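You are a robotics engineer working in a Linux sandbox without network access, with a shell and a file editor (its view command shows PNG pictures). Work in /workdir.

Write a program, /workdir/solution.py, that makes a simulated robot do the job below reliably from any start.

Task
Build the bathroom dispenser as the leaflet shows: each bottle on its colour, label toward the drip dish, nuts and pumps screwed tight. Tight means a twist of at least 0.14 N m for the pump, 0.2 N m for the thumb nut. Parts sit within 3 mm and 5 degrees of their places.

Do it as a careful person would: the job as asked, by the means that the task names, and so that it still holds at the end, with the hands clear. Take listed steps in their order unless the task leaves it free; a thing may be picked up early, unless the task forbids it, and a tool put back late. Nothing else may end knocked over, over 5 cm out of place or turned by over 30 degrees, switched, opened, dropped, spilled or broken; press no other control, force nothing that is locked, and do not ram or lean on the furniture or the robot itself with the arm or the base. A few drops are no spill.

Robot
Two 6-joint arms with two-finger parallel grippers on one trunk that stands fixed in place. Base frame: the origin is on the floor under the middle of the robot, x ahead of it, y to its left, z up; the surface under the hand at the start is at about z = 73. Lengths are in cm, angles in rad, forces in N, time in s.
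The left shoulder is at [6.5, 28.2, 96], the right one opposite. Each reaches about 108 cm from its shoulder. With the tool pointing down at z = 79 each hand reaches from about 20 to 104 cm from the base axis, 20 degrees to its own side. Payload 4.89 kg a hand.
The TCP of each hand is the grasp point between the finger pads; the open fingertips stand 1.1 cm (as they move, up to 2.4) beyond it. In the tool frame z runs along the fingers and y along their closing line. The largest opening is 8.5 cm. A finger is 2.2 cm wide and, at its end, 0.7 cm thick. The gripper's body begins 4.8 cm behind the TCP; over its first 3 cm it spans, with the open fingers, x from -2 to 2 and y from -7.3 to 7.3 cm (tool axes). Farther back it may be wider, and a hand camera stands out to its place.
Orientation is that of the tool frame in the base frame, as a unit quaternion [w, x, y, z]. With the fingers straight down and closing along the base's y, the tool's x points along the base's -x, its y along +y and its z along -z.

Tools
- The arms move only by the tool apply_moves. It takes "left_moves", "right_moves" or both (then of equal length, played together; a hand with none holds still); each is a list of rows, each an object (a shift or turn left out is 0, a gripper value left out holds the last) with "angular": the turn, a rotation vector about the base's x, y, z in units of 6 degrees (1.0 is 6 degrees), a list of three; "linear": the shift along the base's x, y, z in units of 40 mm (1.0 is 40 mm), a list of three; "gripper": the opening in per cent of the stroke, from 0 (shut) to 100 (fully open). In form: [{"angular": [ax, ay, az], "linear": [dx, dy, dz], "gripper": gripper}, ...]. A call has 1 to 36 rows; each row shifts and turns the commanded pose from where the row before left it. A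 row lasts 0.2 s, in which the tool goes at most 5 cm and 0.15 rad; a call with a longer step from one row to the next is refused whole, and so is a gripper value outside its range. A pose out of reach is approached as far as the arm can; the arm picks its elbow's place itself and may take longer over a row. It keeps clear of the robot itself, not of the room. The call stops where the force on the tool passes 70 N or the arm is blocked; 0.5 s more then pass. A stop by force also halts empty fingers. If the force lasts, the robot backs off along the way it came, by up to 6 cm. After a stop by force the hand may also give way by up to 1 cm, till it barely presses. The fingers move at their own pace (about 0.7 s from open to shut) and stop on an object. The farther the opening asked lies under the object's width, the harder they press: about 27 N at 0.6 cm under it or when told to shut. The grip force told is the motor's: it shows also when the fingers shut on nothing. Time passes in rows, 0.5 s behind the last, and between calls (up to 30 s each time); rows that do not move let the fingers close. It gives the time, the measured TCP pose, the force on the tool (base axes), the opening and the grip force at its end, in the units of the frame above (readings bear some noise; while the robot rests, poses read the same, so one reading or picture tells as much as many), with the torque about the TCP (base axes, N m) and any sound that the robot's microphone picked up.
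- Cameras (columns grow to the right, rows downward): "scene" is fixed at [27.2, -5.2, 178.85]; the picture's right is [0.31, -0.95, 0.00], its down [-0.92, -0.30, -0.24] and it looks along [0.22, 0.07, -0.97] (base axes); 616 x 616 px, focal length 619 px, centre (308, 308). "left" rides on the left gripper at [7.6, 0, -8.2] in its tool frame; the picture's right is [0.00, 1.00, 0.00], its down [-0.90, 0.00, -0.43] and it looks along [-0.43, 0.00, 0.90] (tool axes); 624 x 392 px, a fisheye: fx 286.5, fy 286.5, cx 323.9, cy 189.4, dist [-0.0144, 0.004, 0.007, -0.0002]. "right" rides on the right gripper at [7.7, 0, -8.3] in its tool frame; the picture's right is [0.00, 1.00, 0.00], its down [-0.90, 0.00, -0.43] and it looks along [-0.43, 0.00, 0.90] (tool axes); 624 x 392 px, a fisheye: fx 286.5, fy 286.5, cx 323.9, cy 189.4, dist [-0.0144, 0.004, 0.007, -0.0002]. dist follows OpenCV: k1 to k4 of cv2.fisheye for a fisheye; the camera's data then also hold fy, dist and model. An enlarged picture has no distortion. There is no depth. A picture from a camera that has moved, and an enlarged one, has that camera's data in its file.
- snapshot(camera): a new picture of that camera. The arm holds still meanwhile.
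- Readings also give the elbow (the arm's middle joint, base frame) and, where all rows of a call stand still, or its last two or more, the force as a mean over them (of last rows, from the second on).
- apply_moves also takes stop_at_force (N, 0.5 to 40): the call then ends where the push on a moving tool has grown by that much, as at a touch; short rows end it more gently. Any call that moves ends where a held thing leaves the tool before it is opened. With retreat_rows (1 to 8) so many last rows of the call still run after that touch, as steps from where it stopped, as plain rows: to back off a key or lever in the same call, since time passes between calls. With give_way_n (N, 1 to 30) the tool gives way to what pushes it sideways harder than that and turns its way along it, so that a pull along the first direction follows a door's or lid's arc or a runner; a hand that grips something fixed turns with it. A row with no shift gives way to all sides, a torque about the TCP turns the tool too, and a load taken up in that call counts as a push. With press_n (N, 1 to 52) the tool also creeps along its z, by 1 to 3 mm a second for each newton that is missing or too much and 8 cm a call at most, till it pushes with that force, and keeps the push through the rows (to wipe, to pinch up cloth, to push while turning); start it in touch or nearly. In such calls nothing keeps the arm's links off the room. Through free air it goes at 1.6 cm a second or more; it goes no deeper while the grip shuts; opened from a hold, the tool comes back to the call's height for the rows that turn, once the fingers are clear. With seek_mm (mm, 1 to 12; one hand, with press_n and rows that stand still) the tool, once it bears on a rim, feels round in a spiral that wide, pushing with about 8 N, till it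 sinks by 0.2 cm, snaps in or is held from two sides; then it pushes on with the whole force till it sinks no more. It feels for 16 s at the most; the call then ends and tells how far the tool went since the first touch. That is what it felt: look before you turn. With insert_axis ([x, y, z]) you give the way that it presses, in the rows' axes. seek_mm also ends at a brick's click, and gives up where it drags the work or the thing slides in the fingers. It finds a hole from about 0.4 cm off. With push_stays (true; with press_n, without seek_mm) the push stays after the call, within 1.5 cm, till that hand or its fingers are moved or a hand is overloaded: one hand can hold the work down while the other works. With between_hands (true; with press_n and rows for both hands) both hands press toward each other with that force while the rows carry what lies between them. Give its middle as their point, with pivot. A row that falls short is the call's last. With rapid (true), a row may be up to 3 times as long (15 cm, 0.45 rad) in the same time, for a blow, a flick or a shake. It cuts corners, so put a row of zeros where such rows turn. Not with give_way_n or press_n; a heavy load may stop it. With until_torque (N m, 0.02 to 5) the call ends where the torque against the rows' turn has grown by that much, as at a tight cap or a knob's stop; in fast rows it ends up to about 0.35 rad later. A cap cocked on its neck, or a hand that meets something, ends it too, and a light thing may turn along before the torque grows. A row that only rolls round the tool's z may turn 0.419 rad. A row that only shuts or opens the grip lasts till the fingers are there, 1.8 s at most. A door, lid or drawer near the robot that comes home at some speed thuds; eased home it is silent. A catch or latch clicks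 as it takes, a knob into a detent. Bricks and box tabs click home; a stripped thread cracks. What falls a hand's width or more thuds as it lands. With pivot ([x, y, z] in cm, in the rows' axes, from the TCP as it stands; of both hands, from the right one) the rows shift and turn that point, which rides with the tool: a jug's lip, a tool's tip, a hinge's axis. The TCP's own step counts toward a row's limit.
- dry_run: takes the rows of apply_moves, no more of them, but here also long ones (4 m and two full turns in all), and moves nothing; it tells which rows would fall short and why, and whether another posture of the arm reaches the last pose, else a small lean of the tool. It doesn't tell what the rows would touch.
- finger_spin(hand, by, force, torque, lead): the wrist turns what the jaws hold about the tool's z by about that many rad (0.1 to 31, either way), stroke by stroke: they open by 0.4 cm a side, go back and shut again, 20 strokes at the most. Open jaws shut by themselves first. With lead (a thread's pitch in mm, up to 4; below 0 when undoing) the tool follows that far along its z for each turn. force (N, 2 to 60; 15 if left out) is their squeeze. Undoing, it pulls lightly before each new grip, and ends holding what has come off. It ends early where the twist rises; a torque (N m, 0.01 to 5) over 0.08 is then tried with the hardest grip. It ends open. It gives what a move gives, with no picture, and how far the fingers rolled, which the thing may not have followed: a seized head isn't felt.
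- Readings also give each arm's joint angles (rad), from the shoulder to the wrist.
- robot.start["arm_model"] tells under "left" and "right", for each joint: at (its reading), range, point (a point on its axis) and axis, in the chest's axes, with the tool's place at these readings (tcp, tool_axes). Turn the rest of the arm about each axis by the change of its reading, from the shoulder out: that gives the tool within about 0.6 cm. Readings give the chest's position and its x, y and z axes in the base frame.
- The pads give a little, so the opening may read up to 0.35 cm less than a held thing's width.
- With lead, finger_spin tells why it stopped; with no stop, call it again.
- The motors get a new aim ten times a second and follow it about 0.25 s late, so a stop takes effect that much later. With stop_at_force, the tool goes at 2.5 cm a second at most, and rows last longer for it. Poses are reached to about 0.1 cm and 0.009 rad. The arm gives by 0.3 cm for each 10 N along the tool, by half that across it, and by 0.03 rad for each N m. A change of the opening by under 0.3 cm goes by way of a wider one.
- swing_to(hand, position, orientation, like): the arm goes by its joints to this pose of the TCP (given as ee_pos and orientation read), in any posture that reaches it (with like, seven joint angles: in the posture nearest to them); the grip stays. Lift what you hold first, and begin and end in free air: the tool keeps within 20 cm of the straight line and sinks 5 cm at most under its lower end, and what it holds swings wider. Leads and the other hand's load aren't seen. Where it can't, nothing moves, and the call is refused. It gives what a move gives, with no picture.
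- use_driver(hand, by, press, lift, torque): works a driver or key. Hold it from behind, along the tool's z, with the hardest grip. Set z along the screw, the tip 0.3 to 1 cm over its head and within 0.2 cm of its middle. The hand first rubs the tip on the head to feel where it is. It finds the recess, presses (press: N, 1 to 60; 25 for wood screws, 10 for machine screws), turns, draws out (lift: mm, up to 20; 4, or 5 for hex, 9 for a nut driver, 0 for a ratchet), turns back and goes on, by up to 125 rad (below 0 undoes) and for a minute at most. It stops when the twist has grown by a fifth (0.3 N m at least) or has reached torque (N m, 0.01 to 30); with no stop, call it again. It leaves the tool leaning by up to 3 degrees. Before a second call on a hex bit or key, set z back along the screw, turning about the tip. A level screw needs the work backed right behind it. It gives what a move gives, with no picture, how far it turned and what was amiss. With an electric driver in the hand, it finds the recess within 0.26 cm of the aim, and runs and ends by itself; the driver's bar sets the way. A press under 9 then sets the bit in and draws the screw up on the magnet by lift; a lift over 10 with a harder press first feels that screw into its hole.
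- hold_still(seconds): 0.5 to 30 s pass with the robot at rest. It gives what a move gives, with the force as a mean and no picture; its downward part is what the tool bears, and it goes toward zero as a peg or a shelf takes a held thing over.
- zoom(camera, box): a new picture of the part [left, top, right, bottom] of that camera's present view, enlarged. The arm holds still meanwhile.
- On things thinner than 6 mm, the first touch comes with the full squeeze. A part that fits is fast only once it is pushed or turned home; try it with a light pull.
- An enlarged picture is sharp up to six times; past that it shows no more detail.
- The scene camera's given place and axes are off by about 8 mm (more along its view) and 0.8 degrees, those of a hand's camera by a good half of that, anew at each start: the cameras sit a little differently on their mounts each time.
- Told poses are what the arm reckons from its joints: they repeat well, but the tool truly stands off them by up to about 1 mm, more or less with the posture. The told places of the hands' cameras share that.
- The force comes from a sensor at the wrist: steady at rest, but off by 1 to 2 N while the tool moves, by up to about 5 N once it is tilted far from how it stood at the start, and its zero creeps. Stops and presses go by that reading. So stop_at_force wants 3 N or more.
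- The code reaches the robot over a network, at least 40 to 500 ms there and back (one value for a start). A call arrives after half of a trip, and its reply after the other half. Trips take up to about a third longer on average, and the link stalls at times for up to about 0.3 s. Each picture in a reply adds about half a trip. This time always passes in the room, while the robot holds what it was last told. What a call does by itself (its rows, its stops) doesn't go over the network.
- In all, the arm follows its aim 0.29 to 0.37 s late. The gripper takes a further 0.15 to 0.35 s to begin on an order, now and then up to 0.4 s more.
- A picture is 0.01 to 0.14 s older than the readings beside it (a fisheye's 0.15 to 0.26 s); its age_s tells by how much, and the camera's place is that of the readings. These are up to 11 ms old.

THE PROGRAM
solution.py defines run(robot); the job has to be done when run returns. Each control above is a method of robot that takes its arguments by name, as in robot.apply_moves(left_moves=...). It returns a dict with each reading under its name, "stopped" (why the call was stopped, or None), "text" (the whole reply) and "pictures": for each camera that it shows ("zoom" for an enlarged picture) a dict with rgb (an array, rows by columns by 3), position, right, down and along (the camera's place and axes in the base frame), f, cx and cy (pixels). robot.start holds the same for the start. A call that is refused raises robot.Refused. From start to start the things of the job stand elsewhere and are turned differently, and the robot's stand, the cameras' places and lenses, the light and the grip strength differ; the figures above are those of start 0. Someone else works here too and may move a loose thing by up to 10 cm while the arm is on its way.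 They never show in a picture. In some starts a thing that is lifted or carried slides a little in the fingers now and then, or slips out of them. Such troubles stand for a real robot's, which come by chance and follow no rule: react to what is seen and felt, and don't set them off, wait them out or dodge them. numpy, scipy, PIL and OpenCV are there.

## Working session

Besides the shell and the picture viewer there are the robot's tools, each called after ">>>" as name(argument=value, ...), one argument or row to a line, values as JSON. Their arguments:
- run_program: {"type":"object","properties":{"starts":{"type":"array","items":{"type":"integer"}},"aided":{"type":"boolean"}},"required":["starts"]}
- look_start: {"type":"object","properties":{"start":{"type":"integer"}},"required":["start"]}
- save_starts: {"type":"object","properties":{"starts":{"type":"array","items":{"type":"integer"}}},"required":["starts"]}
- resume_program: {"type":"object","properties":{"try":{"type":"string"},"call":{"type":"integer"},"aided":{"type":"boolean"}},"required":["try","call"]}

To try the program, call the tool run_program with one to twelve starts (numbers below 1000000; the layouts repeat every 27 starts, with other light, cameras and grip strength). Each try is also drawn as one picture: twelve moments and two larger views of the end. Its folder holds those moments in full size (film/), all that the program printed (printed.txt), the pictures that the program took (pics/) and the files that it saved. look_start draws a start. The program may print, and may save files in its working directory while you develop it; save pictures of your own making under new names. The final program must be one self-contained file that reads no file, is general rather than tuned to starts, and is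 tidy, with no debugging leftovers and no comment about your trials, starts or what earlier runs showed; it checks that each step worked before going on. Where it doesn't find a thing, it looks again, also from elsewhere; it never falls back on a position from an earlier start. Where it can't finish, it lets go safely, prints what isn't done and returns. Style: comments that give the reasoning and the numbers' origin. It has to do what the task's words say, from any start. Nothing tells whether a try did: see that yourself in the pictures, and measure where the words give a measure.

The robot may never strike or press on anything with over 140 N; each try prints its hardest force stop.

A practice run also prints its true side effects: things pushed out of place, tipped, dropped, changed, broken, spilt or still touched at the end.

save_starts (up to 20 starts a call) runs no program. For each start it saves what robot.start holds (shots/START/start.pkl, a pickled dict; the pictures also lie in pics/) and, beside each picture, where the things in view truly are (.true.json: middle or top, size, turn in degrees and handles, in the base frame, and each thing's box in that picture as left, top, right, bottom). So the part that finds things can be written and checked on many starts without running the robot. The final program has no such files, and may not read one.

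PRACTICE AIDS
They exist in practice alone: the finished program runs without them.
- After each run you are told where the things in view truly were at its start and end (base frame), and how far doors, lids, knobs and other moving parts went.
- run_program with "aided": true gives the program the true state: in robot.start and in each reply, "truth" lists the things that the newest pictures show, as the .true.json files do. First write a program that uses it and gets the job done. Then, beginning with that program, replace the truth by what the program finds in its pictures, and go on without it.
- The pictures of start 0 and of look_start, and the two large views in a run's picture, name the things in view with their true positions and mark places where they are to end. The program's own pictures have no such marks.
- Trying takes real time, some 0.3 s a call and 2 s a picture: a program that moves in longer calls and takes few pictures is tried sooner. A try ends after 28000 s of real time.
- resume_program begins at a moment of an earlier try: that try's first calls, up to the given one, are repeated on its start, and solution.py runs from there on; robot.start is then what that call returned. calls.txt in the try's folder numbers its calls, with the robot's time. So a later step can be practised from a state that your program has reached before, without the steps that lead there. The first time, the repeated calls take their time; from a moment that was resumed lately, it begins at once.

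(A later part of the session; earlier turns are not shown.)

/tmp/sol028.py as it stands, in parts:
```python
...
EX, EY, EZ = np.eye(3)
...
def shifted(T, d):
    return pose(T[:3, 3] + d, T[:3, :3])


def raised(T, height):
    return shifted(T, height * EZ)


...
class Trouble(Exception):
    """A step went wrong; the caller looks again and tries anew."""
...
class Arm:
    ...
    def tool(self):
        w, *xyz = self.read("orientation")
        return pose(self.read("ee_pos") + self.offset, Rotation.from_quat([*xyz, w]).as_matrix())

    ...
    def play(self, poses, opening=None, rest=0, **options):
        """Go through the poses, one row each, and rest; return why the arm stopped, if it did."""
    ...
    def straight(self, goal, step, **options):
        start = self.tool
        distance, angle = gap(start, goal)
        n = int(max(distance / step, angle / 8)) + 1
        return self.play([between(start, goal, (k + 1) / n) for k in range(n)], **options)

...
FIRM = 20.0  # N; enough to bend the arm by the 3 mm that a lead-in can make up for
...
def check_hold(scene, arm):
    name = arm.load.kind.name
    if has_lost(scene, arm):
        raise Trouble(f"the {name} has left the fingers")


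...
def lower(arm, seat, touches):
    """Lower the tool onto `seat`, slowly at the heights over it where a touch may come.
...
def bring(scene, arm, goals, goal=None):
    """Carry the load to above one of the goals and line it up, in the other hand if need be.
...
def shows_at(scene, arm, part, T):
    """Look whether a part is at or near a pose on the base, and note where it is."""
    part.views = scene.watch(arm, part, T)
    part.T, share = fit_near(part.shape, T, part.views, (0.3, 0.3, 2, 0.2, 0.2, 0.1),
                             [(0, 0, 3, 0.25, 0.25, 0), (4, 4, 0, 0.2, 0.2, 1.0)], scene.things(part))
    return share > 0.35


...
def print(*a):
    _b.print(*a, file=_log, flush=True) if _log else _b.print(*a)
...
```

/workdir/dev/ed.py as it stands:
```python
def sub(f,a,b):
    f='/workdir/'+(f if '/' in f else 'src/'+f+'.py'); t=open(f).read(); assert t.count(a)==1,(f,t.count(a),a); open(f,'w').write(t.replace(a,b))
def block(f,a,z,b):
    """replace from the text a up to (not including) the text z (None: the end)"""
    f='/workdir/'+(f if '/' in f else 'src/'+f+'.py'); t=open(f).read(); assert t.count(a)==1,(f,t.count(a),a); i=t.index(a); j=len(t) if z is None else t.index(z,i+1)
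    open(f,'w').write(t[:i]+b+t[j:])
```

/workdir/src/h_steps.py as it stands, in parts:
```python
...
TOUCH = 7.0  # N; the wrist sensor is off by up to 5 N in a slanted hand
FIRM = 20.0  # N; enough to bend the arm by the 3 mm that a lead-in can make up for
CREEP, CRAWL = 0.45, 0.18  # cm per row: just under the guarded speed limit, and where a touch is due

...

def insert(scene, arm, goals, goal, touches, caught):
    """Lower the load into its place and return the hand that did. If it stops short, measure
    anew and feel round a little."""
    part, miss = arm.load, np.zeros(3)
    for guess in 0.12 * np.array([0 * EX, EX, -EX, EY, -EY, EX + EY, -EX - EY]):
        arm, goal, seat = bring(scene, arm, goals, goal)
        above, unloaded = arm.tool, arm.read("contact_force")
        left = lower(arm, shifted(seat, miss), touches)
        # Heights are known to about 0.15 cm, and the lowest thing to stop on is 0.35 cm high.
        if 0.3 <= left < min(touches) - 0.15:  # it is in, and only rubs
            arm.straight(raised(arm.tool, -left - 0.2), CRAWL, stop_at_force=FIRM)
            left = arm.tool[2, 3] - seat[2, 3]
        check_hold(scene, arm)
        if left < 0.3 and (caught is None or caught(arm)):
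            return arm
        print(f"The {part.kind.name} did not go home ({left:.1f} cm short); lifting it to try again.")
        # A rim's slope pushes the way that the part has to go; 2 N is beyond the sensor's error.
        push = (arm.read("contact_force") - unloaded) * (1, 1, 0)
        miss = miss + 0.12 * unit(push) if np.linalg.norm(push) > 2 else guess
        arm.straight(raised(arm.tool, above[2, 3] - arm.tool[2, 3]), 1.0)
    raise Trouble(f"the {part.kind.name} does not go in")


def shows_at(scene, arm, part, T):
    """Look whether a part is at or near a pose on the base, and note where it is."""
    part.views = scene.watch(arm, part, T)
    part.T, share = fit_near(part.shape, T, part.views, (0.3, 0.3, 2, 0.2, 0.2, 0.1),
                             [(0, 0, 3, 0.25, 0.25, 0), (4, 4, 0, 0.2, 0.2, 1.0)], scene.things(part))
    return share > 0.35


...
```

```bash
cd /workdir; cat dev/wrap.py; cat dev/lg.sh; cat dev/ld.py; cat dev/acc.py | head -30
```

```text
# ---- dev wrapper: records replies, logs to a file, can replay a recorded try up to a call ----
import pickle as _pk, time as _t, os as _os, builtins as _b, traceback as _tb
REPLAY = globals().get('REPLAY')   # (folder, number of calls) or None
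_log = None
def print(*a):
    _b.print(*a, file=_log, flush=True) if _log else _b.print(*a)
class _End(BaseException): pass
class _Rec:
    def __init__(s, robot):
        s.r = robot; s.Refused = robot.Refused; s.n = 0; s.old = []; s.t0 = _t.time(); s.truth = {}; s.clock = 0
        s.out = open('rec.pkl', 'wb'); s.start = robot.start
        if REPLAY:
            with open(REPLAY[0] + '/rec.pkl', 'rb') as f:
                s.start = _pk.load(f)
                try:
                    while len(s.old) < REPLAY[1]: s.old.append(_pk.load(f))
                except EOFError: pass
        _pk.dump(s.start, s.out); s.note(s.start)
    def note(s, r):
        if r.get('truth'): s.last_truth = r['truth']
        for t in r.get('truth', []): s.truth[(t['name'], tuple(np.round(np.array(t['centre']) / 2)))] = t
    def __getattr__(s, name):
        def call(**k):
            if s.n < len(s.old):
                nm, k0, r = s.old[s.n]
                if nm != name: print('REPLAY DIVERGES at', s.n + 1, nm, name); raise _End()
                keep = r
                r = {**r, 'pictures': {c: {**p, 'rgb': cv2.imdecode(p['rgb'], 1)} for c, p in r.get('pictures', {}).items()}}
            else:
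                r = getattr(s.r, name)(**k)
                keep = {**r, 'pictures': {c: {**p, 'rgb': cv2.imencode('.png', p['rgb'])[1]} for c, p in r.get('pictures', {}).items()}}
            s.n += 1; _pk.dump((name, k, keep), s.out); s.out.flush(); s.note(r); s.clock = r.get('clock', s.clock)
            if name != 'zoom':
                h = k.get('hand') or ('left' if 'left_moves' in k else 'right')
                o = {a: b for a, b in k.items() if not a.endswith('moves') and a != 'hand'}
                print(f"   [{s.n}] {s.clock:.0f}s/{_t.time()-s.t0:.0f}r {name[:6]} {h[0]} n{len(k.get(h+'_moves',[]))} {o or ''} p{r[h+'_ee_pos']} F{r[h+'_contact_force']} Tz{r[h+'_torque'][2]} op{r[h+'_opening']}/{r[h+'_grip_force']} {r['stopped'] or ''}",
                      *[l for l in r['text'].split('\n') if l and not l.startswith(('left', 'right', 'chest', 'clock', 'truth'))])
            else: print(f"   [{s.n}] zoom {k['camera'][0]}")
            return r
        return call
_fit = fit
_names = {id(v): k for k, v in list(globals().items()) if isinstance(v, Shape)}
VERBOSE = globals().get('VERBOSE', 1)
def fit(shape, T, views, *a, **k):
    F, share = _fit(shape, T, views, *a, **k)
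    if VERBOSE and shape not in (PUMP_BODY,) and (share > .3 or VERBOSE > 1 or len(views) < 3):
        print(f"      fit {_names.get(id(shape))} v{len(views)} s{share:.2f} {F[:3,3].round(2)} yaw {yaw_of(F):.1f} tilt {tilt_of(F):.1f} d {(F-T)[:3,3].round(2)} {gap(F,T)[1]:.1f}")
    return F, share
def _dump(sc, name):
    _pk.dump(dict(first=getattr(sc, 'first_run', None) or _os.getcwd(), first_places=[(k.name, T) for k, T in sc.first_places], start=REC.start0, base=sc.base, table=sc.table, pocket_colours=sc.pocket_colours, bare=sc.bare,
        fixtures=[(s.T, s.half, s.is_round) for s in sc.fixtures], unseen=[(s.T, s.half, s.is_round) for s in sc.unseen],
        parts=[(p.kind.name, {k: v for k, v in vars(p).items() if k not in ('kind', 'shape', 'views')}) for p in sc.parts],
        arms=[(a.offset, a.mount, a.grey) for a in sc.arms]), open(name, 'wb'))
def _load(sc, name):
    d = _pk.load(open(name, 'rb')); now = sc.readings; REC.start0 = d['start']
    for k in ('base', 'table', 'pocket_colours', 'bare'): setattr(sc, k, d[k])
    sc.fixtures, sc.unseen = [[Solid(*s) for s in d[k]] for k in ('fixtures', 'unseen')]
    for n, v in d['parts']: p = Part(KINDS[n], None, []); p.sure = p.labelled = bool(v.get('known')); p.sure |= n != 'pump'; vars(p).update(v); sc.parts.append(p)
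    for a, v in zip(sc.arms, d['arms']): a.offset, a.mount, a.grey = v
    sc.first_run = run = d.get('first') or _os.path.dirname(name)
    n = min(int(f[5:-4]) for f in _os.listdir(run) if f.startswith('state'))
    sc.first_places = [(KINDS[k], T) for k, T in d.get('first_places') or [(k, v['T']) for k, v in _pk.load(open(f'{run}/state{n}.pkl', 'rb'))['parts'] if KINDS[k].grasps]]
    with open(run + '/rec.pkl', 'rb') as f:
        _pk.load(f)
        for _ in range(n):
            nm, k, r = _pk.load(f)
            if 'left_ee_pos' in r: sc.readings = r
            if nm == 'zoom':
                arm = sc.arms[k['camera'] == 'right']; p = r['pictures']['zoom']
                v = View({**p, 'rgb': cv2.imdecode(p['rgb'], 1)}, arm); v.tool = arm.tool
                v.hand = [s.at(arm.tool) for s in gripper_solids(arm.opening)[:-2]] + arm.other.solids(); sc.first_views.append(v)
    sc.first_views = sc.first_views[-(18 if int(_os.path.basename(run)[:3]) < 27 else 20):]; sc.readings = now
RESUME = globals().get('RESUME')   # a state file
_install, _survey, _init = install, Scene.survey, Scene.__init__
def install(scene, name, seats, *a, **k):
    if RESUME and any(p.placed and p.kind.name == name and np.linalg.norm((p.T - seats[0].T)[:2, 3]) < 1 for p in scene.parts): return
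    _install(scene, name, seats, *a, **k)
    _state(scene, name)
def _state(scene, name): _dump(scene, f'state{REC.n + REC.n0}.pkl'); print('STATE', name, REC.n + REC.n0)
def _new_survey(sc):
    if RESUME: _load(sc, RESUME)
    else:
        _survey(sc); _dump(sc, f'state{REC.n}.pkl'); print('STATE survey', REC.n, {k.name: sc.missing(k) for k in KINDS.values() if sc.missing(k)})
Scene.survey = _new_survey
def _new_init(sc, robot):
    REC.start0 = {k: v for k, v in robot.start.items() if k != 'truth'}; REC.n0 = 0; now = robot.start
    if RESUME: robot.start = _pk.load(open(RESUME, 'rb'))['start']; REC.n0 = int(RESUME.split('state')[-1][:-4])
    _init(sc, robot); robot.start = now
    if 'left_ee_pos' in now: sc.readings = now
    elif RESUME: sc.readings = robot.hold_still(seconds=0.5)
    globals()['SC'] = sc
Scene.__init__ = _new_init
_run = run
_persist = persist
def persist(step, *a, **k):
    try: return _persist(step, *a, **k)
    except (Failure, Trouble): raise
    except Exception: print('CRASH', _tb.format_exc()); raise
def _locked(f):
    def g(*a, **k):
        import fcntl, ctypes, gc
        with open(f'/tmp/lock{_os.getpid() % 2}', 'w') as l:
            fcntl.flock(l, fcntl.LOCK_EX); r = f(*a, **k); gc.collect(); ctypes.CDLL('libc.so.6').malloc_trim(0); return r
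    return g
Scene.update = _locked(Scene.update); Scene.seek_moved = _locked(Scene.seek_moved)
def run(robot):
    global _log
    np.set_printoptions(precision=2, suppress=True, linewidth=200)
    _log = open('log.txt', 'w'); r = _Rec(robot); globals()['REC'] = r
    try: _run(r)
    except _End: pass
    except Exception: print(_tb.format_exc()); _b.print(_tb.format_exc()[-600:])
    _pk.dump(list(r.truth.values()), open('truth.pkl', 'wb'))
    import resource; _b.print(f'real {_t.time()-r.t0:.0f} cpu {_t.process_time():.0f} mem {resource.getrusage(0).ru_maxrss>>10}', *[l.strip()[:90] for l in open('log.txt') if l.startswith(('Not', 'The dispenser'))][-1:])
#!/bin/bash
# dev/lg.sh run from to : compact log between two call numbers
awk -v a=$2 -v b=$3 '{ if (match($0,/^   \[[0-9]+\]/)) n=substr($0,5,RLENGTH-5)+0 } n>=a && n<=b' /workdir/runs/$1/log.txt | grep -v zoom | sed "s/apply_ //; s/{.stop_at_force.: /S/; s/^ *//; s/, /,/g; s/  */ /g; s/stopped in row \([0-9]*\) (.* hand): the force on the tool changed.*/STOP\1/; s/\/[0-9]*r / /" | cut -c1-${4:-130}
import sys,pickle; sys.path.insert(0,'dev')
import numpy as np
import glob; G={}; exec(compile(''.join(open(f).read() for f in sorted(glob.glob('src/*.py')))+open('dev/wrap.py').read(),'all','exec'),G)
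def load(run,n):
    from acc import recs
    rs=recs(run); d=pickle.load(open(f'{run}/state{n}.pkl','rb')); G['VERBOSE']=0
    class Rb: start=d['start']
    class REC: pass
    G['REC']=REC; sc=G['Scene'](Rb); G['_load'](sc,f'{run}/state{n}.pkl'); sc.readings=[r for _,_,r in rs[1:n+1] if 'left_ee_pos' in r][-1]
    return sc
import pickle,sys,numpy as np
from scipy.spatial.transform import Rotation as R
np.set_printoptions(precision=2,suppress=True,linewidth=200,sign=' ')
def recs(d,n=10**9):
    with open(d+'/rec.pkl','rb') as f:
        out=[pickle.load(f)]
        try:
            while len(out)<=n: out.append(pickle.load(f))
        except EOFError: pass
        return out
if __name__=='__main__':
    rs=recs(sys.argv[1]); prev=rs[0]; h=sys.argv[2]; cum=np.zeros(6)
    q=lambda r:R.from_quat(np.roll(r[h+'_orientation'],-1))
    for i,(n,k,r) in enumerate(rs[1:]):
        if n=='apply_moves' and h+'_moves' in k:
            d=sum(np.array(m.get('linear',[0,0,0]),float) for m in k[h+'_moves'])*4
            Q=q(prev)
            for m in k[h+'_moves']: Q=R.from_rotvec(np.radians(6)*np.array(m.get('angular',[0,0,0]),float))*Q
            e=np.r_[np.array(r[h+'_ee_pos'])-prev[h+'_ee_pos']-d,np.degrees((q(r)*Q.inv()).as_rotvec())]
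            cum+=e*(not r['stopped'])
            print(i+1,len(k[h+'_moves']),'d',d,'e',e,'cum',cum,'S' if r['stopped'] else '')
        if h+'_ee_pos' in r: prev=r
```

```bash
cd /workdir; grep -n -E "^   \[(13[5-9]|1[4-9][0-9])\]|fit|bar|STATE" runs/028_start10/log.txt | awk -F: '$1>282 && $1<362' | cut -d: -f2- | sed "s/apply_ //; s/{.stop_at_force.: /S/; s/^ *//; s/, /,/g; s/  */ /g" | cut -c1-170 | head -5; dev/lg.sh 028_start10 0 2000 170 | sed -n 281,360p
```

```text
STATE bottle 124
fit SLEEVE v1 s0.94 [ 65.01 -24.45 73.7 ] yaw -3.1 tilt 0.0 d [ 0.02 -0.03 0.02] 0.0
fit SLEEVE v1 s0.89 [ 71.99 -24.43 73.72] yaw -1.4 tilt 0.0 d [-0.02 -0.02 0.02] 0.1
fit PUMP v1 s0.81 [ 72.11 -17.03 74.55] yaw 171.1 tilt 81.2 d [ 0.04 -0.06 -0.02] 1.3
fit NUT v1 s0.90 [ 72.76 -29.31 72.91] yaw -1.5 tilt 0.0 d [ 0.04 -0. -0.01] 0.3
STATE sleeve 155
[156] 358s r n11 p[52.52,-34.11,110.46] F[0.9,2.0,1.4] Tz0.01 op8.53/0.0 
[157] 362s l n13 p[47.04,-3.95,83.38] F[0.7,0.2,0.3] Tz0.0 op6.03/0.1 
fit BAR v1 s0.88 [47.04 -3.85 74.05] yaw -0.1 tilt 0.0 d [-0. 0.06 -0.04] 0.1
fit NUT v1 s0.76 [ 48.43 -25.84 72.86] yaw -1.8 tilt 0.0 d [ 0.03 -0.02 0.01] 0.0
[159] 367s l n16 S7.0} p[47.1,-3.96,76.37] F[0.5,-0.7,0.4] Tz-0.01 op6.03/0.1 
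[160] 369s l n1 p[47.09,-3.97,76.38] F[0.6,-0.3,0.3] Tz-0.02 op4.2/33.7 
[161] 371s l n4 S25} p[47.06,-3.93,77.86] F[1.1,-0.4,-1.8] Tz-0.03 op4.2/33.4 
[162] 372s l n1 p[47.05,-3.92,78.32] F[0.8,-0.5,-2.8] Tz-0.04 op4.2/33.5 
[163] 376s l n16 p[63.59,-4.04,91.79] F[1.0,-0.4,-1.3] Tz-0.01 op4.2/33.2 
fit None v1 s0.79 [-0.06 0.07 -0.16] yaw -0.0 tilt 0.0 d [-0.06 0.07 -0.16] 0.0
fit None v1 s0.71 [ 0.02 -0.04 0.12] yaw 0.0 tilt 0.0 d [ 0.02 -0.04 0.12] 0.0
fit None v2 s0.59 [63.73 -4.06 91.94] yaw 89.8 tilt 179.5 d [ 0.17 -0.09 0.14] 0.4
fit None v2 s0.58 [63.73 -4.06 91.94] yaw 89.8 tilt 179.6 d [ 0.17 -0.09 0.14] 0.3
fit None v2 s0.68 [63.72 -4.1 91.9 ] yaw 89.7 tilt 179.5 d [ 0.16 -0.13 0.1 ] 0.5
[166] 379s l n3 p[63.54,-3.97,91.6] F[1.0,-0.4,-1.1] Tz-0.01 op4.2/33.5 
[167] 382s l n17 S7.0} p[63.46,-3.88,88.46] F[1.5,-0.2,-1.0] Tz0.05 op4.2/33.4 STOP14
[168] 385s l n6 S20.0} p[63.46,-3.92,88.46] F[1.3,0.2,0.7] Tz0.06 op4.2/33.8 STOP6
The bar did not go home (0.9 cm short); lifting it to try again.
[169] 386s l n4 p[63.38,-3.93,91.55] F[0.9,0.0,-2.3] Tz-0.04 op4.2/33.2 
[170] 388s l n3 p[63.47,-3.88,91.57] F[0.7,-0.4,-2.1] Tz-0.03 op4.2/33.5 
fit None v1 s0.79 [-0.05 0.04 -0.17] yaw -0.0 tilt 0.0 d [-0.05 0.04 -0.17] 0.0
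fit None v1 s0.70 [ 0.01 -0.06 0.16] yaw 0.0 tilt 0.0 d [ 0.01 -0.06 0.16] 0.0
fit None v2 s0.90 [63.43 -3.72 91.66] yaw 89.9 tilt 179.1 d [-0.01 0.09 0.08] 0.2
[173] 391s l n3 p[63.52,-3.96,91.58] F[0.4,-0.2,-1.9] Tz-0.02 op4.2/33.5 
[174] 394s l n17 S7.0} p[63.51,-4.02,88.06] F[0.6,-0.5,-0.1] Tz-0.02 op4.2/32.9 STOP16
[175] 396s l n5 S20.0} p[63.51,-4.01,88.05] F[-0.5,2.7,13.8] Tz-0.06 op4.2/33.7 
The bar did not go home (0.5 cm short); lifting it to try again.
[176] 398s l n4 p[63.45,-4.03,90.79] F[0.4,0.2,-1.7] Tz-0.03 op4.2/34.1 
[177] 400s l n3 p[63.45,-4.03,91.59] F[0.4,0.2,-2.3] Tz-0.04 op4.2/33.5 
fit None v1 s0.78 [-0.07 0.05 -0.16] yaw -0.0 tilt 0.0 d [-0.07 0.05 -0.16] 0.0
fit None v1 s0.70 [ 0. -0.07 0.16] yaw 0.0 tilt 0.0 d [ 0. -0.07 0.16] 0.0
fit None v2 s0.72 [63.43 -3.92 91.56] yaw 89.8 tilt 178.3 d [ 0.01 0.05 -0.04] 1.7
[180] 402s l n3 p[63.47,-4.04,91.55] F[0.7,0.0,-1.9] Tz-0.02 op4.2/33.6 
[181] 406s l n17 S7.0} p[63.47,-3.93,88.47] F[0.1,-0.3,1.0] Tz-0.07 op4.2/34.1 STOP14
[182] 408s l n7 S20.0} p[63.46,-3.93,88.47] F[0.7,-0.2,1.5] Tz-0.04 op4.2/34.1 STOP7
The bar did not go home (0.9 cm short); lifting it to try again.
[183] 410s l n4 p[63.44,-3.9,91.49] F[0.8,-0.6,-2.1] Tz-0.04 op4.2/34.2 
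[184] 411s l n3 p[63.43,-4.02,91.62] F[0.5,-0.1,-1.7] Tz-0.02 op4.2/33.6 
fit None v1 s0.78 [-0.05 0.04 -0.17] yaw -0.0 tilt 0.0 d [-0.05 0.04 -0.17] 0.0
fit None v1 s0.72 [ 0.01 -0.07 0.16] yaw 0.0 tilt 0.0 d [ 0.01 -0.07 0.16] 0.0
fit None v2 s0.91 [63.38 -3.97 91.64] yaw 90.2 tilt 178.0 d [-0.02 -0.01 0. ] 0.2
[187] 415s l n3 p[63.55,-4.06,91.47] F[0.2,0.3,-1.5] Tz-0.02 op4.2/33.9 
[188] 418s l n16 S7.0} p[63.45,-3.97,88.55] F[0.6,0.7,-1.8] Tz-0.05 op4.2/33.8 STOP12
[189] 421s l n7 S20.0} p[63.45,-3.99,88.44] F[0.9,0.1,1.7] Tz-0.08 op4.2/33.0 STOP7
The bar did not go home (0.9 cm short); lifting it to try again.
[190] 423s l n4 p[63.27,-4.02,91.53] F[0.5,-0.1,-2.2] Tz-0.02 op4.2/33.6 
[191] 425s l n3 p[63.52,-4.01,91.52] F[0.3,-0.4,-2.2] Tz-0.02 op4.2/33.1 
fit None v1 s0.78 [-0.05 0.04 -0.17] yaw -0.0 tilt 0.0 d [-0.05 0.04 -0.17] 0.0
fit None v1 s0.70 [-0.01 -0.09 0.18] yaw 0.0 tilt 0.0 d [-0.01 -0.09 0.18] 0.0
fit None v2 s0.90 [63.5 -3.94 91.53] yaw 90.2 tilt 178.0 d [0.01 0.01 0. ] 0.1
[194] 427s l n3 p[63.43,-4.06,91.55] F[0.8,0.1,-1.5] Tz-0.01 op4.2/33.7 
[195] 431s l n17 S7.0} p[63.54,-3.95,88.44] F[0.3,0.0,1.1] Tz0.03 op4.2/33.2 STOP14
[196] 433s l n6 S20.0} p[63.53,-3.94,88.45] F[0.4,0.1,0.3] Tz0.0 op4.2/33.7 STOP6
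The bar did not go home (0.9 cm short); lifting it to try again.
[197] 435s l n4 p[63.53,-3.93,91.5] F[0.5,0.3,-1.2] Tz-0.03 op4.2/33.4 
[198] 436s l n3 p[63.46,-4.07,91.56] F[0.5,-0.1,-1.5] Tz-0.03 op4.2/34.0 
fit None v1 s0.78 [-0.05 0.04 -0.17] yaw -0.0 tilt 0.0 d [-0.05 0.04 -0.17] 0.0
fit None v1 s0.71 [ 0.01 -0.07 0.16] yaw 0.0 tilt 0.0 d [ 0.01 -0.07 0.16] 0.0
fit None v2 s0.91 [63.45 -3.99 91.6 ] yaw 90.2 tilt 177.8 d [0.02 0.01 0.03] 0.2
[201] 439s l n3 p[63.46,-4.06,91.51] F[1.3,0.3,-1.4] Tz-0.04 op4.2/33.2 
[202] 442s l n15 S7.0} p[63.48,-4.15,88.45] F[1.0,0.4,0.1] Tz-0.04 op4.2/33.5 STOP13
[203] 445s l n7 S20.0} p[63.48,-4.15,88.45] F[0.5,0.3,1.6] Tz0.01 op4.2/33.7 STOP7
The bar did not go home (0.9 cm short); lifting it to try again.
[204] 446s l n4 p[63.43,-4.16,91.52] F[0.5,0.1,-2.1] Tz-0.03 op4.2/33.6 
[205] 448s l n3 p[63.48,-4.02,91.48] F[-0.1,-0.4,-2.0] Tz-0.02 op4.2/33.9 
fit None v1 s0.78 [-0.04 0.05 -0.18] yaw -0.0 tilt 0.0 d [-0.04 0.05 -0.18] 0.0
fit None v1 s0.70 [ 0. -0.06 0.15] yaw 0.0 tilt 0.0 d [ 0. -0.06 0.15] 0.0
fit None v2 s0.91 [63.43 -3.97 91.49] yaw 90.2 tilt 178.4 d [-0.02 -0.01 -0. ] 0.1
[208] 451s l n3 p[63.48,-4.02,91.53] F[0.4,0.0,-1.2] Tz-0.03 op4.2/33.5 
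[209] 455s l n17 S7.0} p[63.6,-3.98,87.64] F[0.5,0.5,0.7] Tz-0.05 op4.2/34.0 STOP17
[210] 457s l n1 p[63.56,-3.95,87.63] F[0.8,-0.3,0.1] Tz0.0 op5.17/0.0 
[211] 459s l n7 p[63.53,-4.08,94.64] F[0.9,0.0,0.4] Tz-0.03 op5.17/0.1 
fit None v1 s0.64 [ 0.03 0.03 -0.06] yaw -0.0 tilt 0.0 d [ 0.03 0.03 -0.06] 0.0
fit None v1 s0.71 [ 0.01 -0.03 0.14] yaw 0.0 tilt 0.0 d [ 0.01 -0.03 0.14] 0.0
fit BAR v2 s0.85 [63.61 -3.83 85.39] yaw 0.2 tilt 0.6 d [ 0.02 0.08 -0.04] 0.6
The bar sits 0.9 mm and 0.6 degrees off its place.
STATE bar 213
[214] 464s l n12 p[52.54,26.37,110.44] F[0.0,-1.1,1.1] Tz0.02 op8.53/0.1 
[215] 470s r n28 p[48.39,-25.7,82.45] F[-0.6,1.4,0.3] Tz0.02 op4.44/0.1 
```

```bash
cd /workdir; dev/lg.sh 028_start6 0 2000 150 > /tmp/l6; grep -n "pump did not" /tmp/l6 | head; a=$(grep -n "pump did not" /tmp/l6 | head -1 | cut -d: -f1); sed -n "$((a-22)),$((a+60))p" /tmp/l6 | grep -v "v1 s"
```

```text
583:The pump did not go home (1.3 cm short); lifting it to try again.
591:The pump did not go home (1.4 cm short); lifting it to try again.
599:The pump did not go home (1.3 cm short); lifting it to try again.
607:The pump did not go home (1.4 cm short); lifting it to try again.
615:The pump did not go home (1.0 cm short); lifting it to try again.
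[359] 1067s r n1 p[78.36,-11.01,75.95] F[-0.9,0.9,1.1] Tz0.07 op3.29/37.0 
[360] 1069s r n4 S25} p[78.33,-11.04,77.49] F[-1.1,1.0,0.3] Tz0.07 op3.29/36.4 
[361] 1070s r n1 p[78.34,-11.06,77.98] F[-0.9,0.7,0.3] Tz0.04 op3.29/36.7 
[362] 1082s r n36 p[75.06,-5.0,92.18] F[-0.7,0.1,0.2] Tz0.01 op3.29/36.3 
[363] 1090s r n36 p[68.27,-3.65,99.0] F[1.3,-1.2,0.5] Tz0.2 op3.29/36.8 
[364] 1092s r n8 p[67.32,-3.54,99.94] F[1.2,-1.4,0.4] Tz0.22 op3.29/36.9 
fit None v2 s0.57 [ 67.81 -3.35 100.19] yaw -156.7 tilt 105.9 d [0.48 0.23 0.18] 1.2
fit None v2 s0.57 [ 67.83 -3.34 100.19] yaw -156.8 tilt 105.7 d [0.5 0.25 0.18] 1.1
fit None v2 s0.56 [ 67.92 -3.31 100.23] yaw -156.8 tilt 106.0 d [0.59 0.28 0.22] 1.2
fit None v2 s0.40 [ 69.37 -2.81 109.42] yaw -160.2 tilt 109.7 d [-0.26 -0.12 0.15] 4.8
fit None v2 s0.35 [ 69. -2.94 108.13] yaw -159.6 tilt 107.1 d [-0.26 -0.11 0.3 ] 2.3
fit None v2 s0.40 [ 68.44 -3.13 106.1 ] yaw -158.5 tilt 109.2 d [-0.47 -0.16 -0.28] 4.3
fit None v2 s0.39 [ 68.4 -3.11 104.16] yaw -157.4 tilt 109.3 d [-0.15 0. -0.77] 4.4
fit None v2 s0.44 [ 67.8 -3.37 103.09] yaw -157.4 tilt 107.2 d [-0.39 -0.12 -0.39] 2.4
fit None v2 s0.44 [ 67.28 -3.61 101.57] yaw -157.8 tilt 107.5 d [-0.55 -0.22 -0.46] 2.6
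fit None v2 s0.57 [ 67.81 -3.35 100.19] yaw -156.7 tilt 105.9 d [ 0.34 0.18 -0.39] 1.2
fit None v2 s0.49 [67.4 -3.56 99.62] yaw -157.1 tilt 106.7 d [0.29 0.11 0.49] 1.8
fit None v2 s0.37 [66.99 -3.76 97.36] yaw -158.1 tilt 101.4 d [ 0.24 0.05 -0.32] 3.5
[367] 1095s r n3 p[66.87,-3.64,99.85] F[1.6,-1.3,0.4] Tz0.25 op3.29/36.9 
[368] 1101s r n36 S7.0} p[66.82,-3.79,89.08] F[1.1,-1.4,1.5] Tz0.22 op3.29/35.9 STOP30
The pump did not go home (1.3 cm short); lifting it to try again.
[369] 1104s r n11 p[66.83,-3.78,99.85] F[0.9,-1.0,0.4] Tz0.15 op3.29/36.8 
[370] 1106s r n3 p[66.82,-3.76,99.81] F[1.0,-1.5,0.0] Tz0.23 op3.29/36.6 
fit None v2 s0.82 [66.9 -3.82 99.92] yaw -163.3 tilt 103.9 d [ 0.07 -0.01 0.04] 0.5
[373] 1108s r n3 p[66.79,-3.67,99.72] F[1.1,-1.4,0.6] Tz0.23 op3.29/36.4 
[374] 1114s r n36 S7.0} p[66.79,-3.74,89.11] F[1.5,-1.5,1.2] Tz0.2 op3.29/36.6 STOP30
The pump did not go home (1.4 cm short); lifting it to try again.
[375] 1117s r n11 p[66.72,-3.71,99.65] F[1.0,-1.1,-0.1] Tz0.18 op3.29/37.1 
[376] 1119s r n3 p[66.82,-3.69,99.77] F[1.4,-1.6,0.5] Tz0.25 op3.29/36.9 
fit None v2 s0.83 [66.84 -3.68 99.83] yaw -160.7 tilt 103.4 d [ 0.01 0.06 -0.01] 0.4
[379] 1121s r n3 p[66.76,-3.76,99.77] F[1.3,-1.4,0.4] Tz0.23 op3.29/36.5 
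[380] 1128s r n36 S7.0} p[66.92,-3.82,89.1] F[1.3,-1.4,2.3] Tz0.27 op3.29/36.6 STOP30
The pump did not go home (1.3 cm short); lifting it to try again.
[381] 1130s r n11 p[66.93,-3.86,99.71] F[1.3,-1.3,0.2] Tz0.21 op3.29/37.0 
[382] 1132s r n3 p[66.72,-3.73,99.82] F[1.1,-1.5,0.2] Tz0.22 op3.29/36.9 
fit None v2 s0.82 [66.75 -3.78 99.87] yaw -161.0 tilt 104.4 d [ 0.02 -0. -0.02] 0.4
[385] 1134s r n3 p[66.72,-3.75,99.82] F[1.1,-1.5,0.3] Tz0.23 op3.29/37.0 
[386] 1140s r n36 S7.0} p[66.72,-3.8,89.16] F[2.9,-1.1,1.5] Tz0.22 op3.29/36.7 STOP30
The pump did not go home (1.4 cm short); lifting it to try again.
[387] 1143s r n11 p[66.64,-3.82,99.8] F[1.3,-1.1,0.2] Tz0.19 op3.29/36.7 
[388] 1145s r n3 p[66.73,-3.77,99.75] F[1.0,-1.7,0.4] Tz0.26 op3.29/36.5 
fit None v2 s0.82 [66.72 -3.79 99.82] yaw -160.6 tilt 103.6 d [-0.02 0.03 -0. ] 0.8
[391] 1147s r n3 p[66.73,-3.78,99.76] F[1.3,-1.5,0.7] Tz0.24 op3.29/36.4 
[392] 1154s r n36 S7.0} p[66.94,-3.65,88.8] F[2.8,-0.2,0.9] Tz0.17 op3.29/36.8 STOP31
The pump did not go home (1.0 cm short); lifting it to try again.
[393] 1157s r n11 p[66.78,-3.66,99.79] F[1.3,-1.3,0.2] Tz0.23 op3.29/36.8 
[394] 1158s r n3 p[66.83,-3.76,99.77] F[1.2,-1.1,0.1] Tz0.19 op3.29/36.8 
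fit None v2 s0.68 [66.53 -3.89 99.6 ] yaw -162.2 tilt 104.7 d [-0.31 -0.08 -0.24] 0.3
fit None v2 s0.74 [66.37 -3.97 99.55] yaw -162.1 tilt 104.6 d [-0.47 -0.17 -0.29] 0.4
fit None v2 s0.73 [66.36 -3.98 99.54] yaw -161.9 tilt 104.5 d [-0.48 -0.18 -0.3 ] 0.5
[397] 1160s r n3 p[67.06,-3.76,100.1] F[1.2,-1.2,0.3] Tz0.2 op3.29/36.7 
[398] 1168s r n36 S7.0} p[67.07,-3.74,88.77] F[1.3,1.1,1.2] Tz0.23 op3.29/36.6 STOP33
[399] 1170s r n6 S20.0} p[67.07,-3.64,88.19] F[1.8,5.2,11.0] Tz0.29 op3.29/36.5 
[400] 1171s r n1 p[67.07,-3.63,88.19] F[1.0,-1.4,1.0] Tz0.22 op4.16/0.0 
[401] 1174s r n7 p[60.81,-6.53,89.57] F[1.5,-1.5,0.4] Tz0.25 op4.16/0.0 
fit PUMP v2 s0.73 [68.54 -3.01 86.63] yaw -73.4 tilt 0.6 d [-0.07 0.04 -0.05] 1.4
The pump sits 0.8 mm and 0.6 degrees off its place.
[404] 1179s r n17 p[68.44,-2.91,96.14] F[0.0,0.2,0.0] Tz0.0 op4.64/0.1 
[406] 1181s r n4 p[68.5,-2.9,96.15] F[-0.4,0.3,-0.4] Tz-0.01 op4.64/0.0 
[407] 1185s r n16 S7.0} p[68.49,-2.87,89.29] F[0.0,0.3,0.3] Tz0.0 op4.64/0.1 
[408] 1186s r n1 p[68.48,-2.87,89.31] F[-0.4,-0.2,0.5] Tz0.0 op3.29/37.0 
[409] 1188s r n1 p[68.48,-2.89,89.3] F[-0.6,-0.1,2.4] Tz-0.03 op3.29/36.3 
[410] 1189s r n4 S5} p[68.48,-2.89,89.33] F[0.0,0.5,-2.2] Tz0.0 op3.29/37.1 STOP4
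[411] 1190s r n1 p[68.48,-2.89,89.32] F[-0.4,0.4,-2.3] Tz0.0 op3.29/36.7 
[412] 1191s r n1 p[68.49,-2.89,89.33] F[-0.9,0.5,-0.4] Tz-0.37 op3.29/37.0 
[413] 1192s r n4 S5} p[68.49,-2.87,89.37] F[-0.1,0.3,0.1] Tz-0.01 op3.29/37.0 STOP3
[414] 1193s r n1 p[68.5,-2.87,89.35] F[0.2,0.6,-0.2] Tz0.0 op3.29/36.9 
[415] 1194s r n1 p[68.49,-2.87,89.34] F[-0.3,0.5,0.1] Tz0.0 op3.29/36.6 
[416] 1195s r n4 S5} p[68.5,-2.88,89.98] F[-0.2,0.1,-0.5] Tz-0.01 op3.29/36.5 
```

```bash
cd /workdir; cat > solution.py <<'E'
import numpy as np
def run(robot):
    s = robot.start
    h = 'left' if s['left_grip_force']>5 else 'right'
    bar = h=='left'
    st={'r':s}
    def mv(rows,**k):
        r=robot.apply_moves(**{h+'_moves':rows},**k); st['r']=r; return r
    def show(tag,r):
        print(tag,r['clock'],r[h+'_ee_pos'],r[h+'_contact_force'],r[h+'_opening'],'|',r['stopped'],*[l for l in r['text'].split('\n') if l and not l.startswith(('left','right','chest','clock','truth'))])
    def to(p,step,**k):
        d=np.array(p)-st['r'][h+'_ee_pos']; n=int(np.linalg.norm(d)/step)+1
        return mv([{'linear':(d/n/4).tolist()}]*n,**k)
    def seek():
        r=mv([{}]*2,press_n=10,seek_mm=4,insert_axis=[0,0,-1]); show('seek',r); return r
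    show('start',s)
    r=seek(); home=np.array(r[h+'_ee_pos'])
    for d in ((.3,0),(-.3,0),(0,.3),(.25,-.25)):
        to(np.array(st['r'][h+'_ee_pos'])+(0,0,3.2 if bar else 2),.5)
        to(home+(*d,3.2 if bar else 2),.5)
        show(f'down {d}',to(home+(*d,-.2),.18,stop_at_force=7))
        seek()
E
```

```text
(no output)
```

>>> resume_program(
  try="028_start10",
  call=167,
  aided=true,
)

```text
start 10: the program ran to its end; ended at 449 s after 17 calls; force stops 0; side effects: disp bar is still touched; picture: runs/029_start10/film.png
truly, at the start (base frame, cm): shampoo bottle middle [72.8, 7.8, 79.4], turned 132.0 degrees; conditioner bottle middle [49.8, 15.3, 79.4], turned -87.0 degrees; shower gel bottle middle [57.2, 19.2, 79.4], turned 22.0 degrees; teak sleeve middle [65.0, -24.5, 79.0], turned 90.0 degrees; teak sleeve middle [72.0, -24.5, 79.0], turned 90.0 degrees; drip dish middle [78.6, 30.1, 73.9], turned -175.0 degrees; lock bar middle [47.0, -4.0, 74.6], turned -90.0 degrees; thumb nut middle [48.4, -25.9, 74.0], turned 179.0 degrees; thumb nut middle [72.7, -29.4, 74.0], turned 145.0 degrees; pump middle [71.9, -14.9, 73.8], turned -27.0 degrees; pump middle [72.7, -6.1, 75.1], turned 32.0 degrees; pump middle [73.0, -35.2, 74.6], turned 18.0 degrees; dispenser base middle [61.0, -4.0, 80.2], turned -90.0 degrees; block battery middle [63.5, -51.5, 73.9], turned -90.0 degrees; fuse middle [72.5, -51.5, 74.1], turned -90.0 degrees; flask handle middle [58.5, 43.8, 78.8], turned -90.0 degrees
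truly, at the end (base frame, cm): shampoo bottle middle [63.6, 2.0, 81.4], turned -91.0 degrees; conditioner bottle middle [63.6, -4.0, 81.4], turned -90.0 degrees; shower gel bottle middle [63.6, -10.0, 81.4], turned -90.0 degrees; teak sleeve middle [63.6, -15.6, 80.2], turned 149.0 degrees; teak sleeve middle [63.5, 7.6, 80.2], turned 136.0 degrees; drip dish middle [57.5, -3.9, 75.9], turned 90.0 degrees; lock bar middle [63.7, -4.0, 86.9], turned -90.0 degrees; thumb nut middle [48.4, -25.9, 74.0], turned 179.0 degrees; thumb nut middle [72.7, -29.4, 74.0], turned 145.0 degrees; pump middle [71.9, -14.9, 73.8], turned -27.0 degrees; pump middle [72.7, -6.1, 75.1], turned 32.0 degrees; pump middle [73.0, -35.2, 74.6], turned 18.0 degrees; dispenser base middle [61.0, -4.0, 80.2], turned -90.0 degrees; leaflet middle [93.7, -4.7, 86.3], turned -95.0 degrees; block battery middle [63.5, -51.5, 73.9], turned -90.0 degrees; fuse middle [72.5, -51.5, 74.1], turned -90.0 degrees
nded pose is now the measured one the left tool went since the first touch: [-0.33, -0.09, -2.32] stopped in row 2 (left hand): it sank and bears again, or is held from two sides; the commanded pose is now the measured one
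down (-0.3, 0) 414.1 [63.42, -3.96, 89.48] [1.5, -0.3, -1.6] 4.2 | stopped in row 12 (left hand): the force on the tool changed by as much as was asked; the commanded pose now lies on the row's line, as far along as the tool got stopped in row 12 (left hand): the force on the tool changed by as much as was asked; the commanded pose now lies on the row's line, as far along as the tool got
seek 416.9 [63.45, -4.01, 88.42] [0.6, -0.5, 0.3] 4.2 | stopped in row 2 (left hand): it sank and bears again, or is held from two sides; the commanded pose is now the measured one the left tool went since the first touch: [0.02, -0.06, -1.04] stopped in row 2 (left hand): it sank and bears again, or is held from two sides; the commanded pose is now the measured one
down (0, 0.3) 423.1 [63.62, -3.67, 89.88] [0.1, 0.0, 0.6] 4.2 | stopped in row 9 (left hand): the force on the tool changed by as much as was asked; the commanded pose now lies on the row's line, as far along as the tool got stopped in row 9 (left hand): the force on the tool changed by as much as was asked; the commanded pose now lies on the row's line, as far along as the tool got
seek 431.8 [63.86, -3.83, 88.59] [-0.1, 0.1, 1.7] 4.2 | stopped in row 2 (left hand): it sank and bears again, or is held from two sides; the commanded pose is now the measured one the left tool went since the first touch: [0.23, -0.16, -1.3] stopped in row 2 (left hand): it sank and bears again, or is held from two sides; the commanded pose is now the measured one
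down (0.25, -0.25) 438.1 [63.85, -4.17, 89.86] [0.9, -0.2, -0.9] 4.2 | stopped in row 10 (left hand): the force on the tool changed by as much as was asked; the commanded pose now lies on the row's line, as far along as the tool got stopped in row 10 (left hand): the force on the tool changed by as much as was asked; the commanded pose now lies on the row's line, as far along as the tool got
seek 449.1 [63.75, -3.86, 88.52] [0.5, 0.0, 1.7] 4.2 | stopped in row 2 (left hand): it sank and bears again, or is held from two sides; the commanded pose is now the measured one the left tool went since the first touch: [-0.12, 0.32, -1.33] stopped in row 2 (left hand): it sank and bears again, or is held from two sides; the commanded pose is now the measured one
```

```bash
cd /workdir; cut -c1-210 runs/029_start10/printed.txt
```

```text
start 382.4 [63.46, -3.89, 88.47] [1.5, -0.2, -1.0] 4.2 | stopped in row 14 (left hand): the force on the tool changed by as much as was asked; the commanded pose now lies on the row's line, as far along as the
seek 386.8 [63.61, -3.94, 87.66] [0.6, 0.1, 1.0] 4.2 | stopped in row 2 (left hand): it sank and bears again, or is held from two sides; the commanded pose is now the measured one the left tool went since the f
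down (0.3, 0) 392.7 [63.91, -3.95, 89.95] [0.3, -0.3, -1.3] 4.2 | stopped in row 9 (left hand): the force on the tool changed by as much as was asked; the commanded pose now lies on the row's line, as far along
seek 407.6 [63.61, -4.06, 87.62] [0.8, -0.6, 0.9] 4.2 | stopped in row 2 (left hand): it sank and bears again, or is held from two sides; the commanded pose is now the measured one the left tool went since the 
down (-0.3, 0) 414.1 [63.42, -3.96, 89.48] [1.5, -0.3, -1.6] 4.2 | stopped in row 12 (left hand): the force on the tool changed by as much as was asked; the commanded pose now lies on the row's line, as far alo
seek 416.9 [63.45, -4.01, 88.42] [0.6, -0.5, 0.3] 4.2 | stopped in row 2 (left hand): it sank and bears again, or is held from two sides; the commanded pose is now the measured one the left tool went since the 
down (0, 0.3) 423.1 [63.62, -3.67, 89.88] [0.1, 0.0, 0.6] 4.2 | stopped in row 9 (left hand): the force on the tool changed by as much as was asked; the commanded pose now lies on the row's line, as far along a
seek 431.8 [63.86, -3.83, 88.59] [-0.1, 0.1, 1.7] 4.2 | stopped in row 2 (left hand): it sank and bears again, or is held from two sides; the commanded pose is now the measured one the left tool went since the 
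down (0.25, -0.25) 438.1 [63.85, -4.17, 89.86] [0.9, -0.2, -0.9] 4.2 | stopped in row 10 (left hand): the force on the tool changed by as much as was asked; the commanded pose now lies on the row's line, as far
seek 449.1 [63.75, -3.86, 88.52] [0.5, 0.0, 1.7] 4.2 | stopped in row 2 (left hand): it sank and bears again, or is held from two sides; the commanded pose is now the measured one the left tool went since the f
```

```bash
cd /workdir; python3 - <<'E'
import sys; sys.path.insert(0,'dev')
from ed import *
sub('h_steps','''FIRM = 20.0  # N; enough to bend the arm by the 3 mm that a lead-in can make up for
''','''FIRM = 15.0  # N; enough to bend the arm by the 2 mm that a lead-in can make up for
''')
block('h_steps','def insert(','def shows_at(','''def feel_home(arm, seat):
    """Feel round for the hole, if the load bears on a rim near its seat; return how far above the
    seat it ends. The bar may find its holes one after the other."""
    before, left = 2.9, arm.tool[2, 3] - seat[2, 3]
    # Heights are known to about 0.15 cm, and the lowest thing to stop on is 0.35 cm high.
    while 0.3 <= left < before - 0.2:
        arm.play([], rest=2, press_n=FIRM, seek_mm=3.5, insert_axis=[0, 0, -1])
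        before, left = left, arm.tool[2, 3] - seat[2, 3]
    return left


def insert(scene, arm, goals, goal, touches, caught):
    """Lower the load into its place and return the hand that did. If it stops short, measure
    anew and try again a little to the side."""
    part = arm.load
    for aside in 0.12 * np.array([0 * EX, 0 * EX, EX, -EX, EY, -EY]):
        arm, goal, seat = bring(scene, arm, goals, goal)
        above = arm.tool
        lower(arm, shifted(seat, aside), touches)
        left = feel_home(arm, seat)
        check_hold(scene, arm)
        if left < 0.3 and (caught is None or caught(arm)):
            return arm
        print(f"The {part.kind.name} did not go home ({left:.1f} cm short); lifting it to try again.")
        arm.straight(raised(arm.tool, above[2, 3] - arm.tool[2, 3]), 1.0)
    raise Trouble(f"the {part.kind.name} does not go in")


''')
E
dev/lg.sh 028_start10 0 2000 190 > /tmp/l10; for a in $(grep -n "fell short" /tmp/l10 | cut -d: -f1); do sed -n "$((a-4)),$((a+2))p" /tmp/l10; echo; done; dev/lg.sh 028_start15 0 2000 170 > /tmp/l15; grep -n -E "Trying|short|holds" /tmp/l15
```

```text
fit PUMP_TOP v3 s0.76 [ 72.1 -17.01 74.59] yaw 172.1 tilt 80.3 d [-0.02 0.11 0.01] 0.8
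fit PUMP v3 s0.78 [ 72.1 -17. 74.61] yaw 171.2 tilt 81.0 d [ 0. 0. -0.] 1.6
[322] 999s r n18 p[52.55,-34.15,110.49] F[1.0,3.7,0.9] Tz-0.06 op8.53/0.1 
[323] 1003s l n20 p[38.48,-22.57,82.71] F[0.7,1.5,0.6] Tz-0.17 op5.04/0.0 
! Trying again,since the left arm fell short.
[324] 1009s l n19 p[52.54,26.4,110.43] F[0.2,-1.3,0.2] Tz0.01 op8.53/0.0 
[325] 1014s r n19 p[78.93,-8.37,82.56] F[-1.9,2.2,-0.5] Tz0.16 op5.04/0.0 

The pump holds 0.24 N m after 538 degrees.
STATE pump 442
[443] 1282s r n15 p[52.58,-34.16,110.51] F[1.8,2.2,0.6] Tz0.05 op8.53/0.1 
[444] 1286s l n20 p[38.52,-22.58,82.76] F[0.2,1.7,0.3] Tz-0.19 op5.04/0.0 
! Trying again,since the left arm fell short.
[445] 1289s l n26 p[38.54,-22.72,82.77] F[0.1,0.9,0.4] Tz-0.12 op5.04/0.1 
! Trying again,since the left arm fell short.

[443] 1282s r n15 p[52.58,-34.16,110.51] F[1.8,2.2,0.6] Tz0.05 op8.53/0.1 
[444] 1286s l n20 p[38.52,-22.58,82.76] F[0.2,1.7,0.3] Tz-0.19 op5.04/0.0 
! Trying again,since the left arm fell short.
[445] 1289s l n26 p[38.54,-22.72,82.77] F[0.1,0.9,0.4] Tz-0.12 op5.04/0.1 
! Trying again,since the left arm fell short.
[446] 1298s l n31 p[40.17,-27.13,82.36] F[0.5,1.3,-0.8] Tz-0.1 op5.04/0.1 
fit PUMP v1 s0.81 [ 44.67 -26.53 74.88] yaw 88.7 tilt 98.8 d [ 0.04 0.01 -0.04] 1.4

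316:The bar did not go home (0.5 cm short); lifting it to try again.
345:! Trying again,since the bar does not sit right.
407:The nut holds 0.28 N m.
442:The nut holds 0.30 N m.
512:The pump holds 0.24 N m after 538 degrees.
568:The pump holds 0.23 N m after 539 degrees.
571:! Trying again,since the left arm has no clear way.
572:! Trying again,since the left arm has no clear way.
573:! Trying again,since the left arm has no clear way.
646:The pump holds 0.34 N m after 553 degrees.
```

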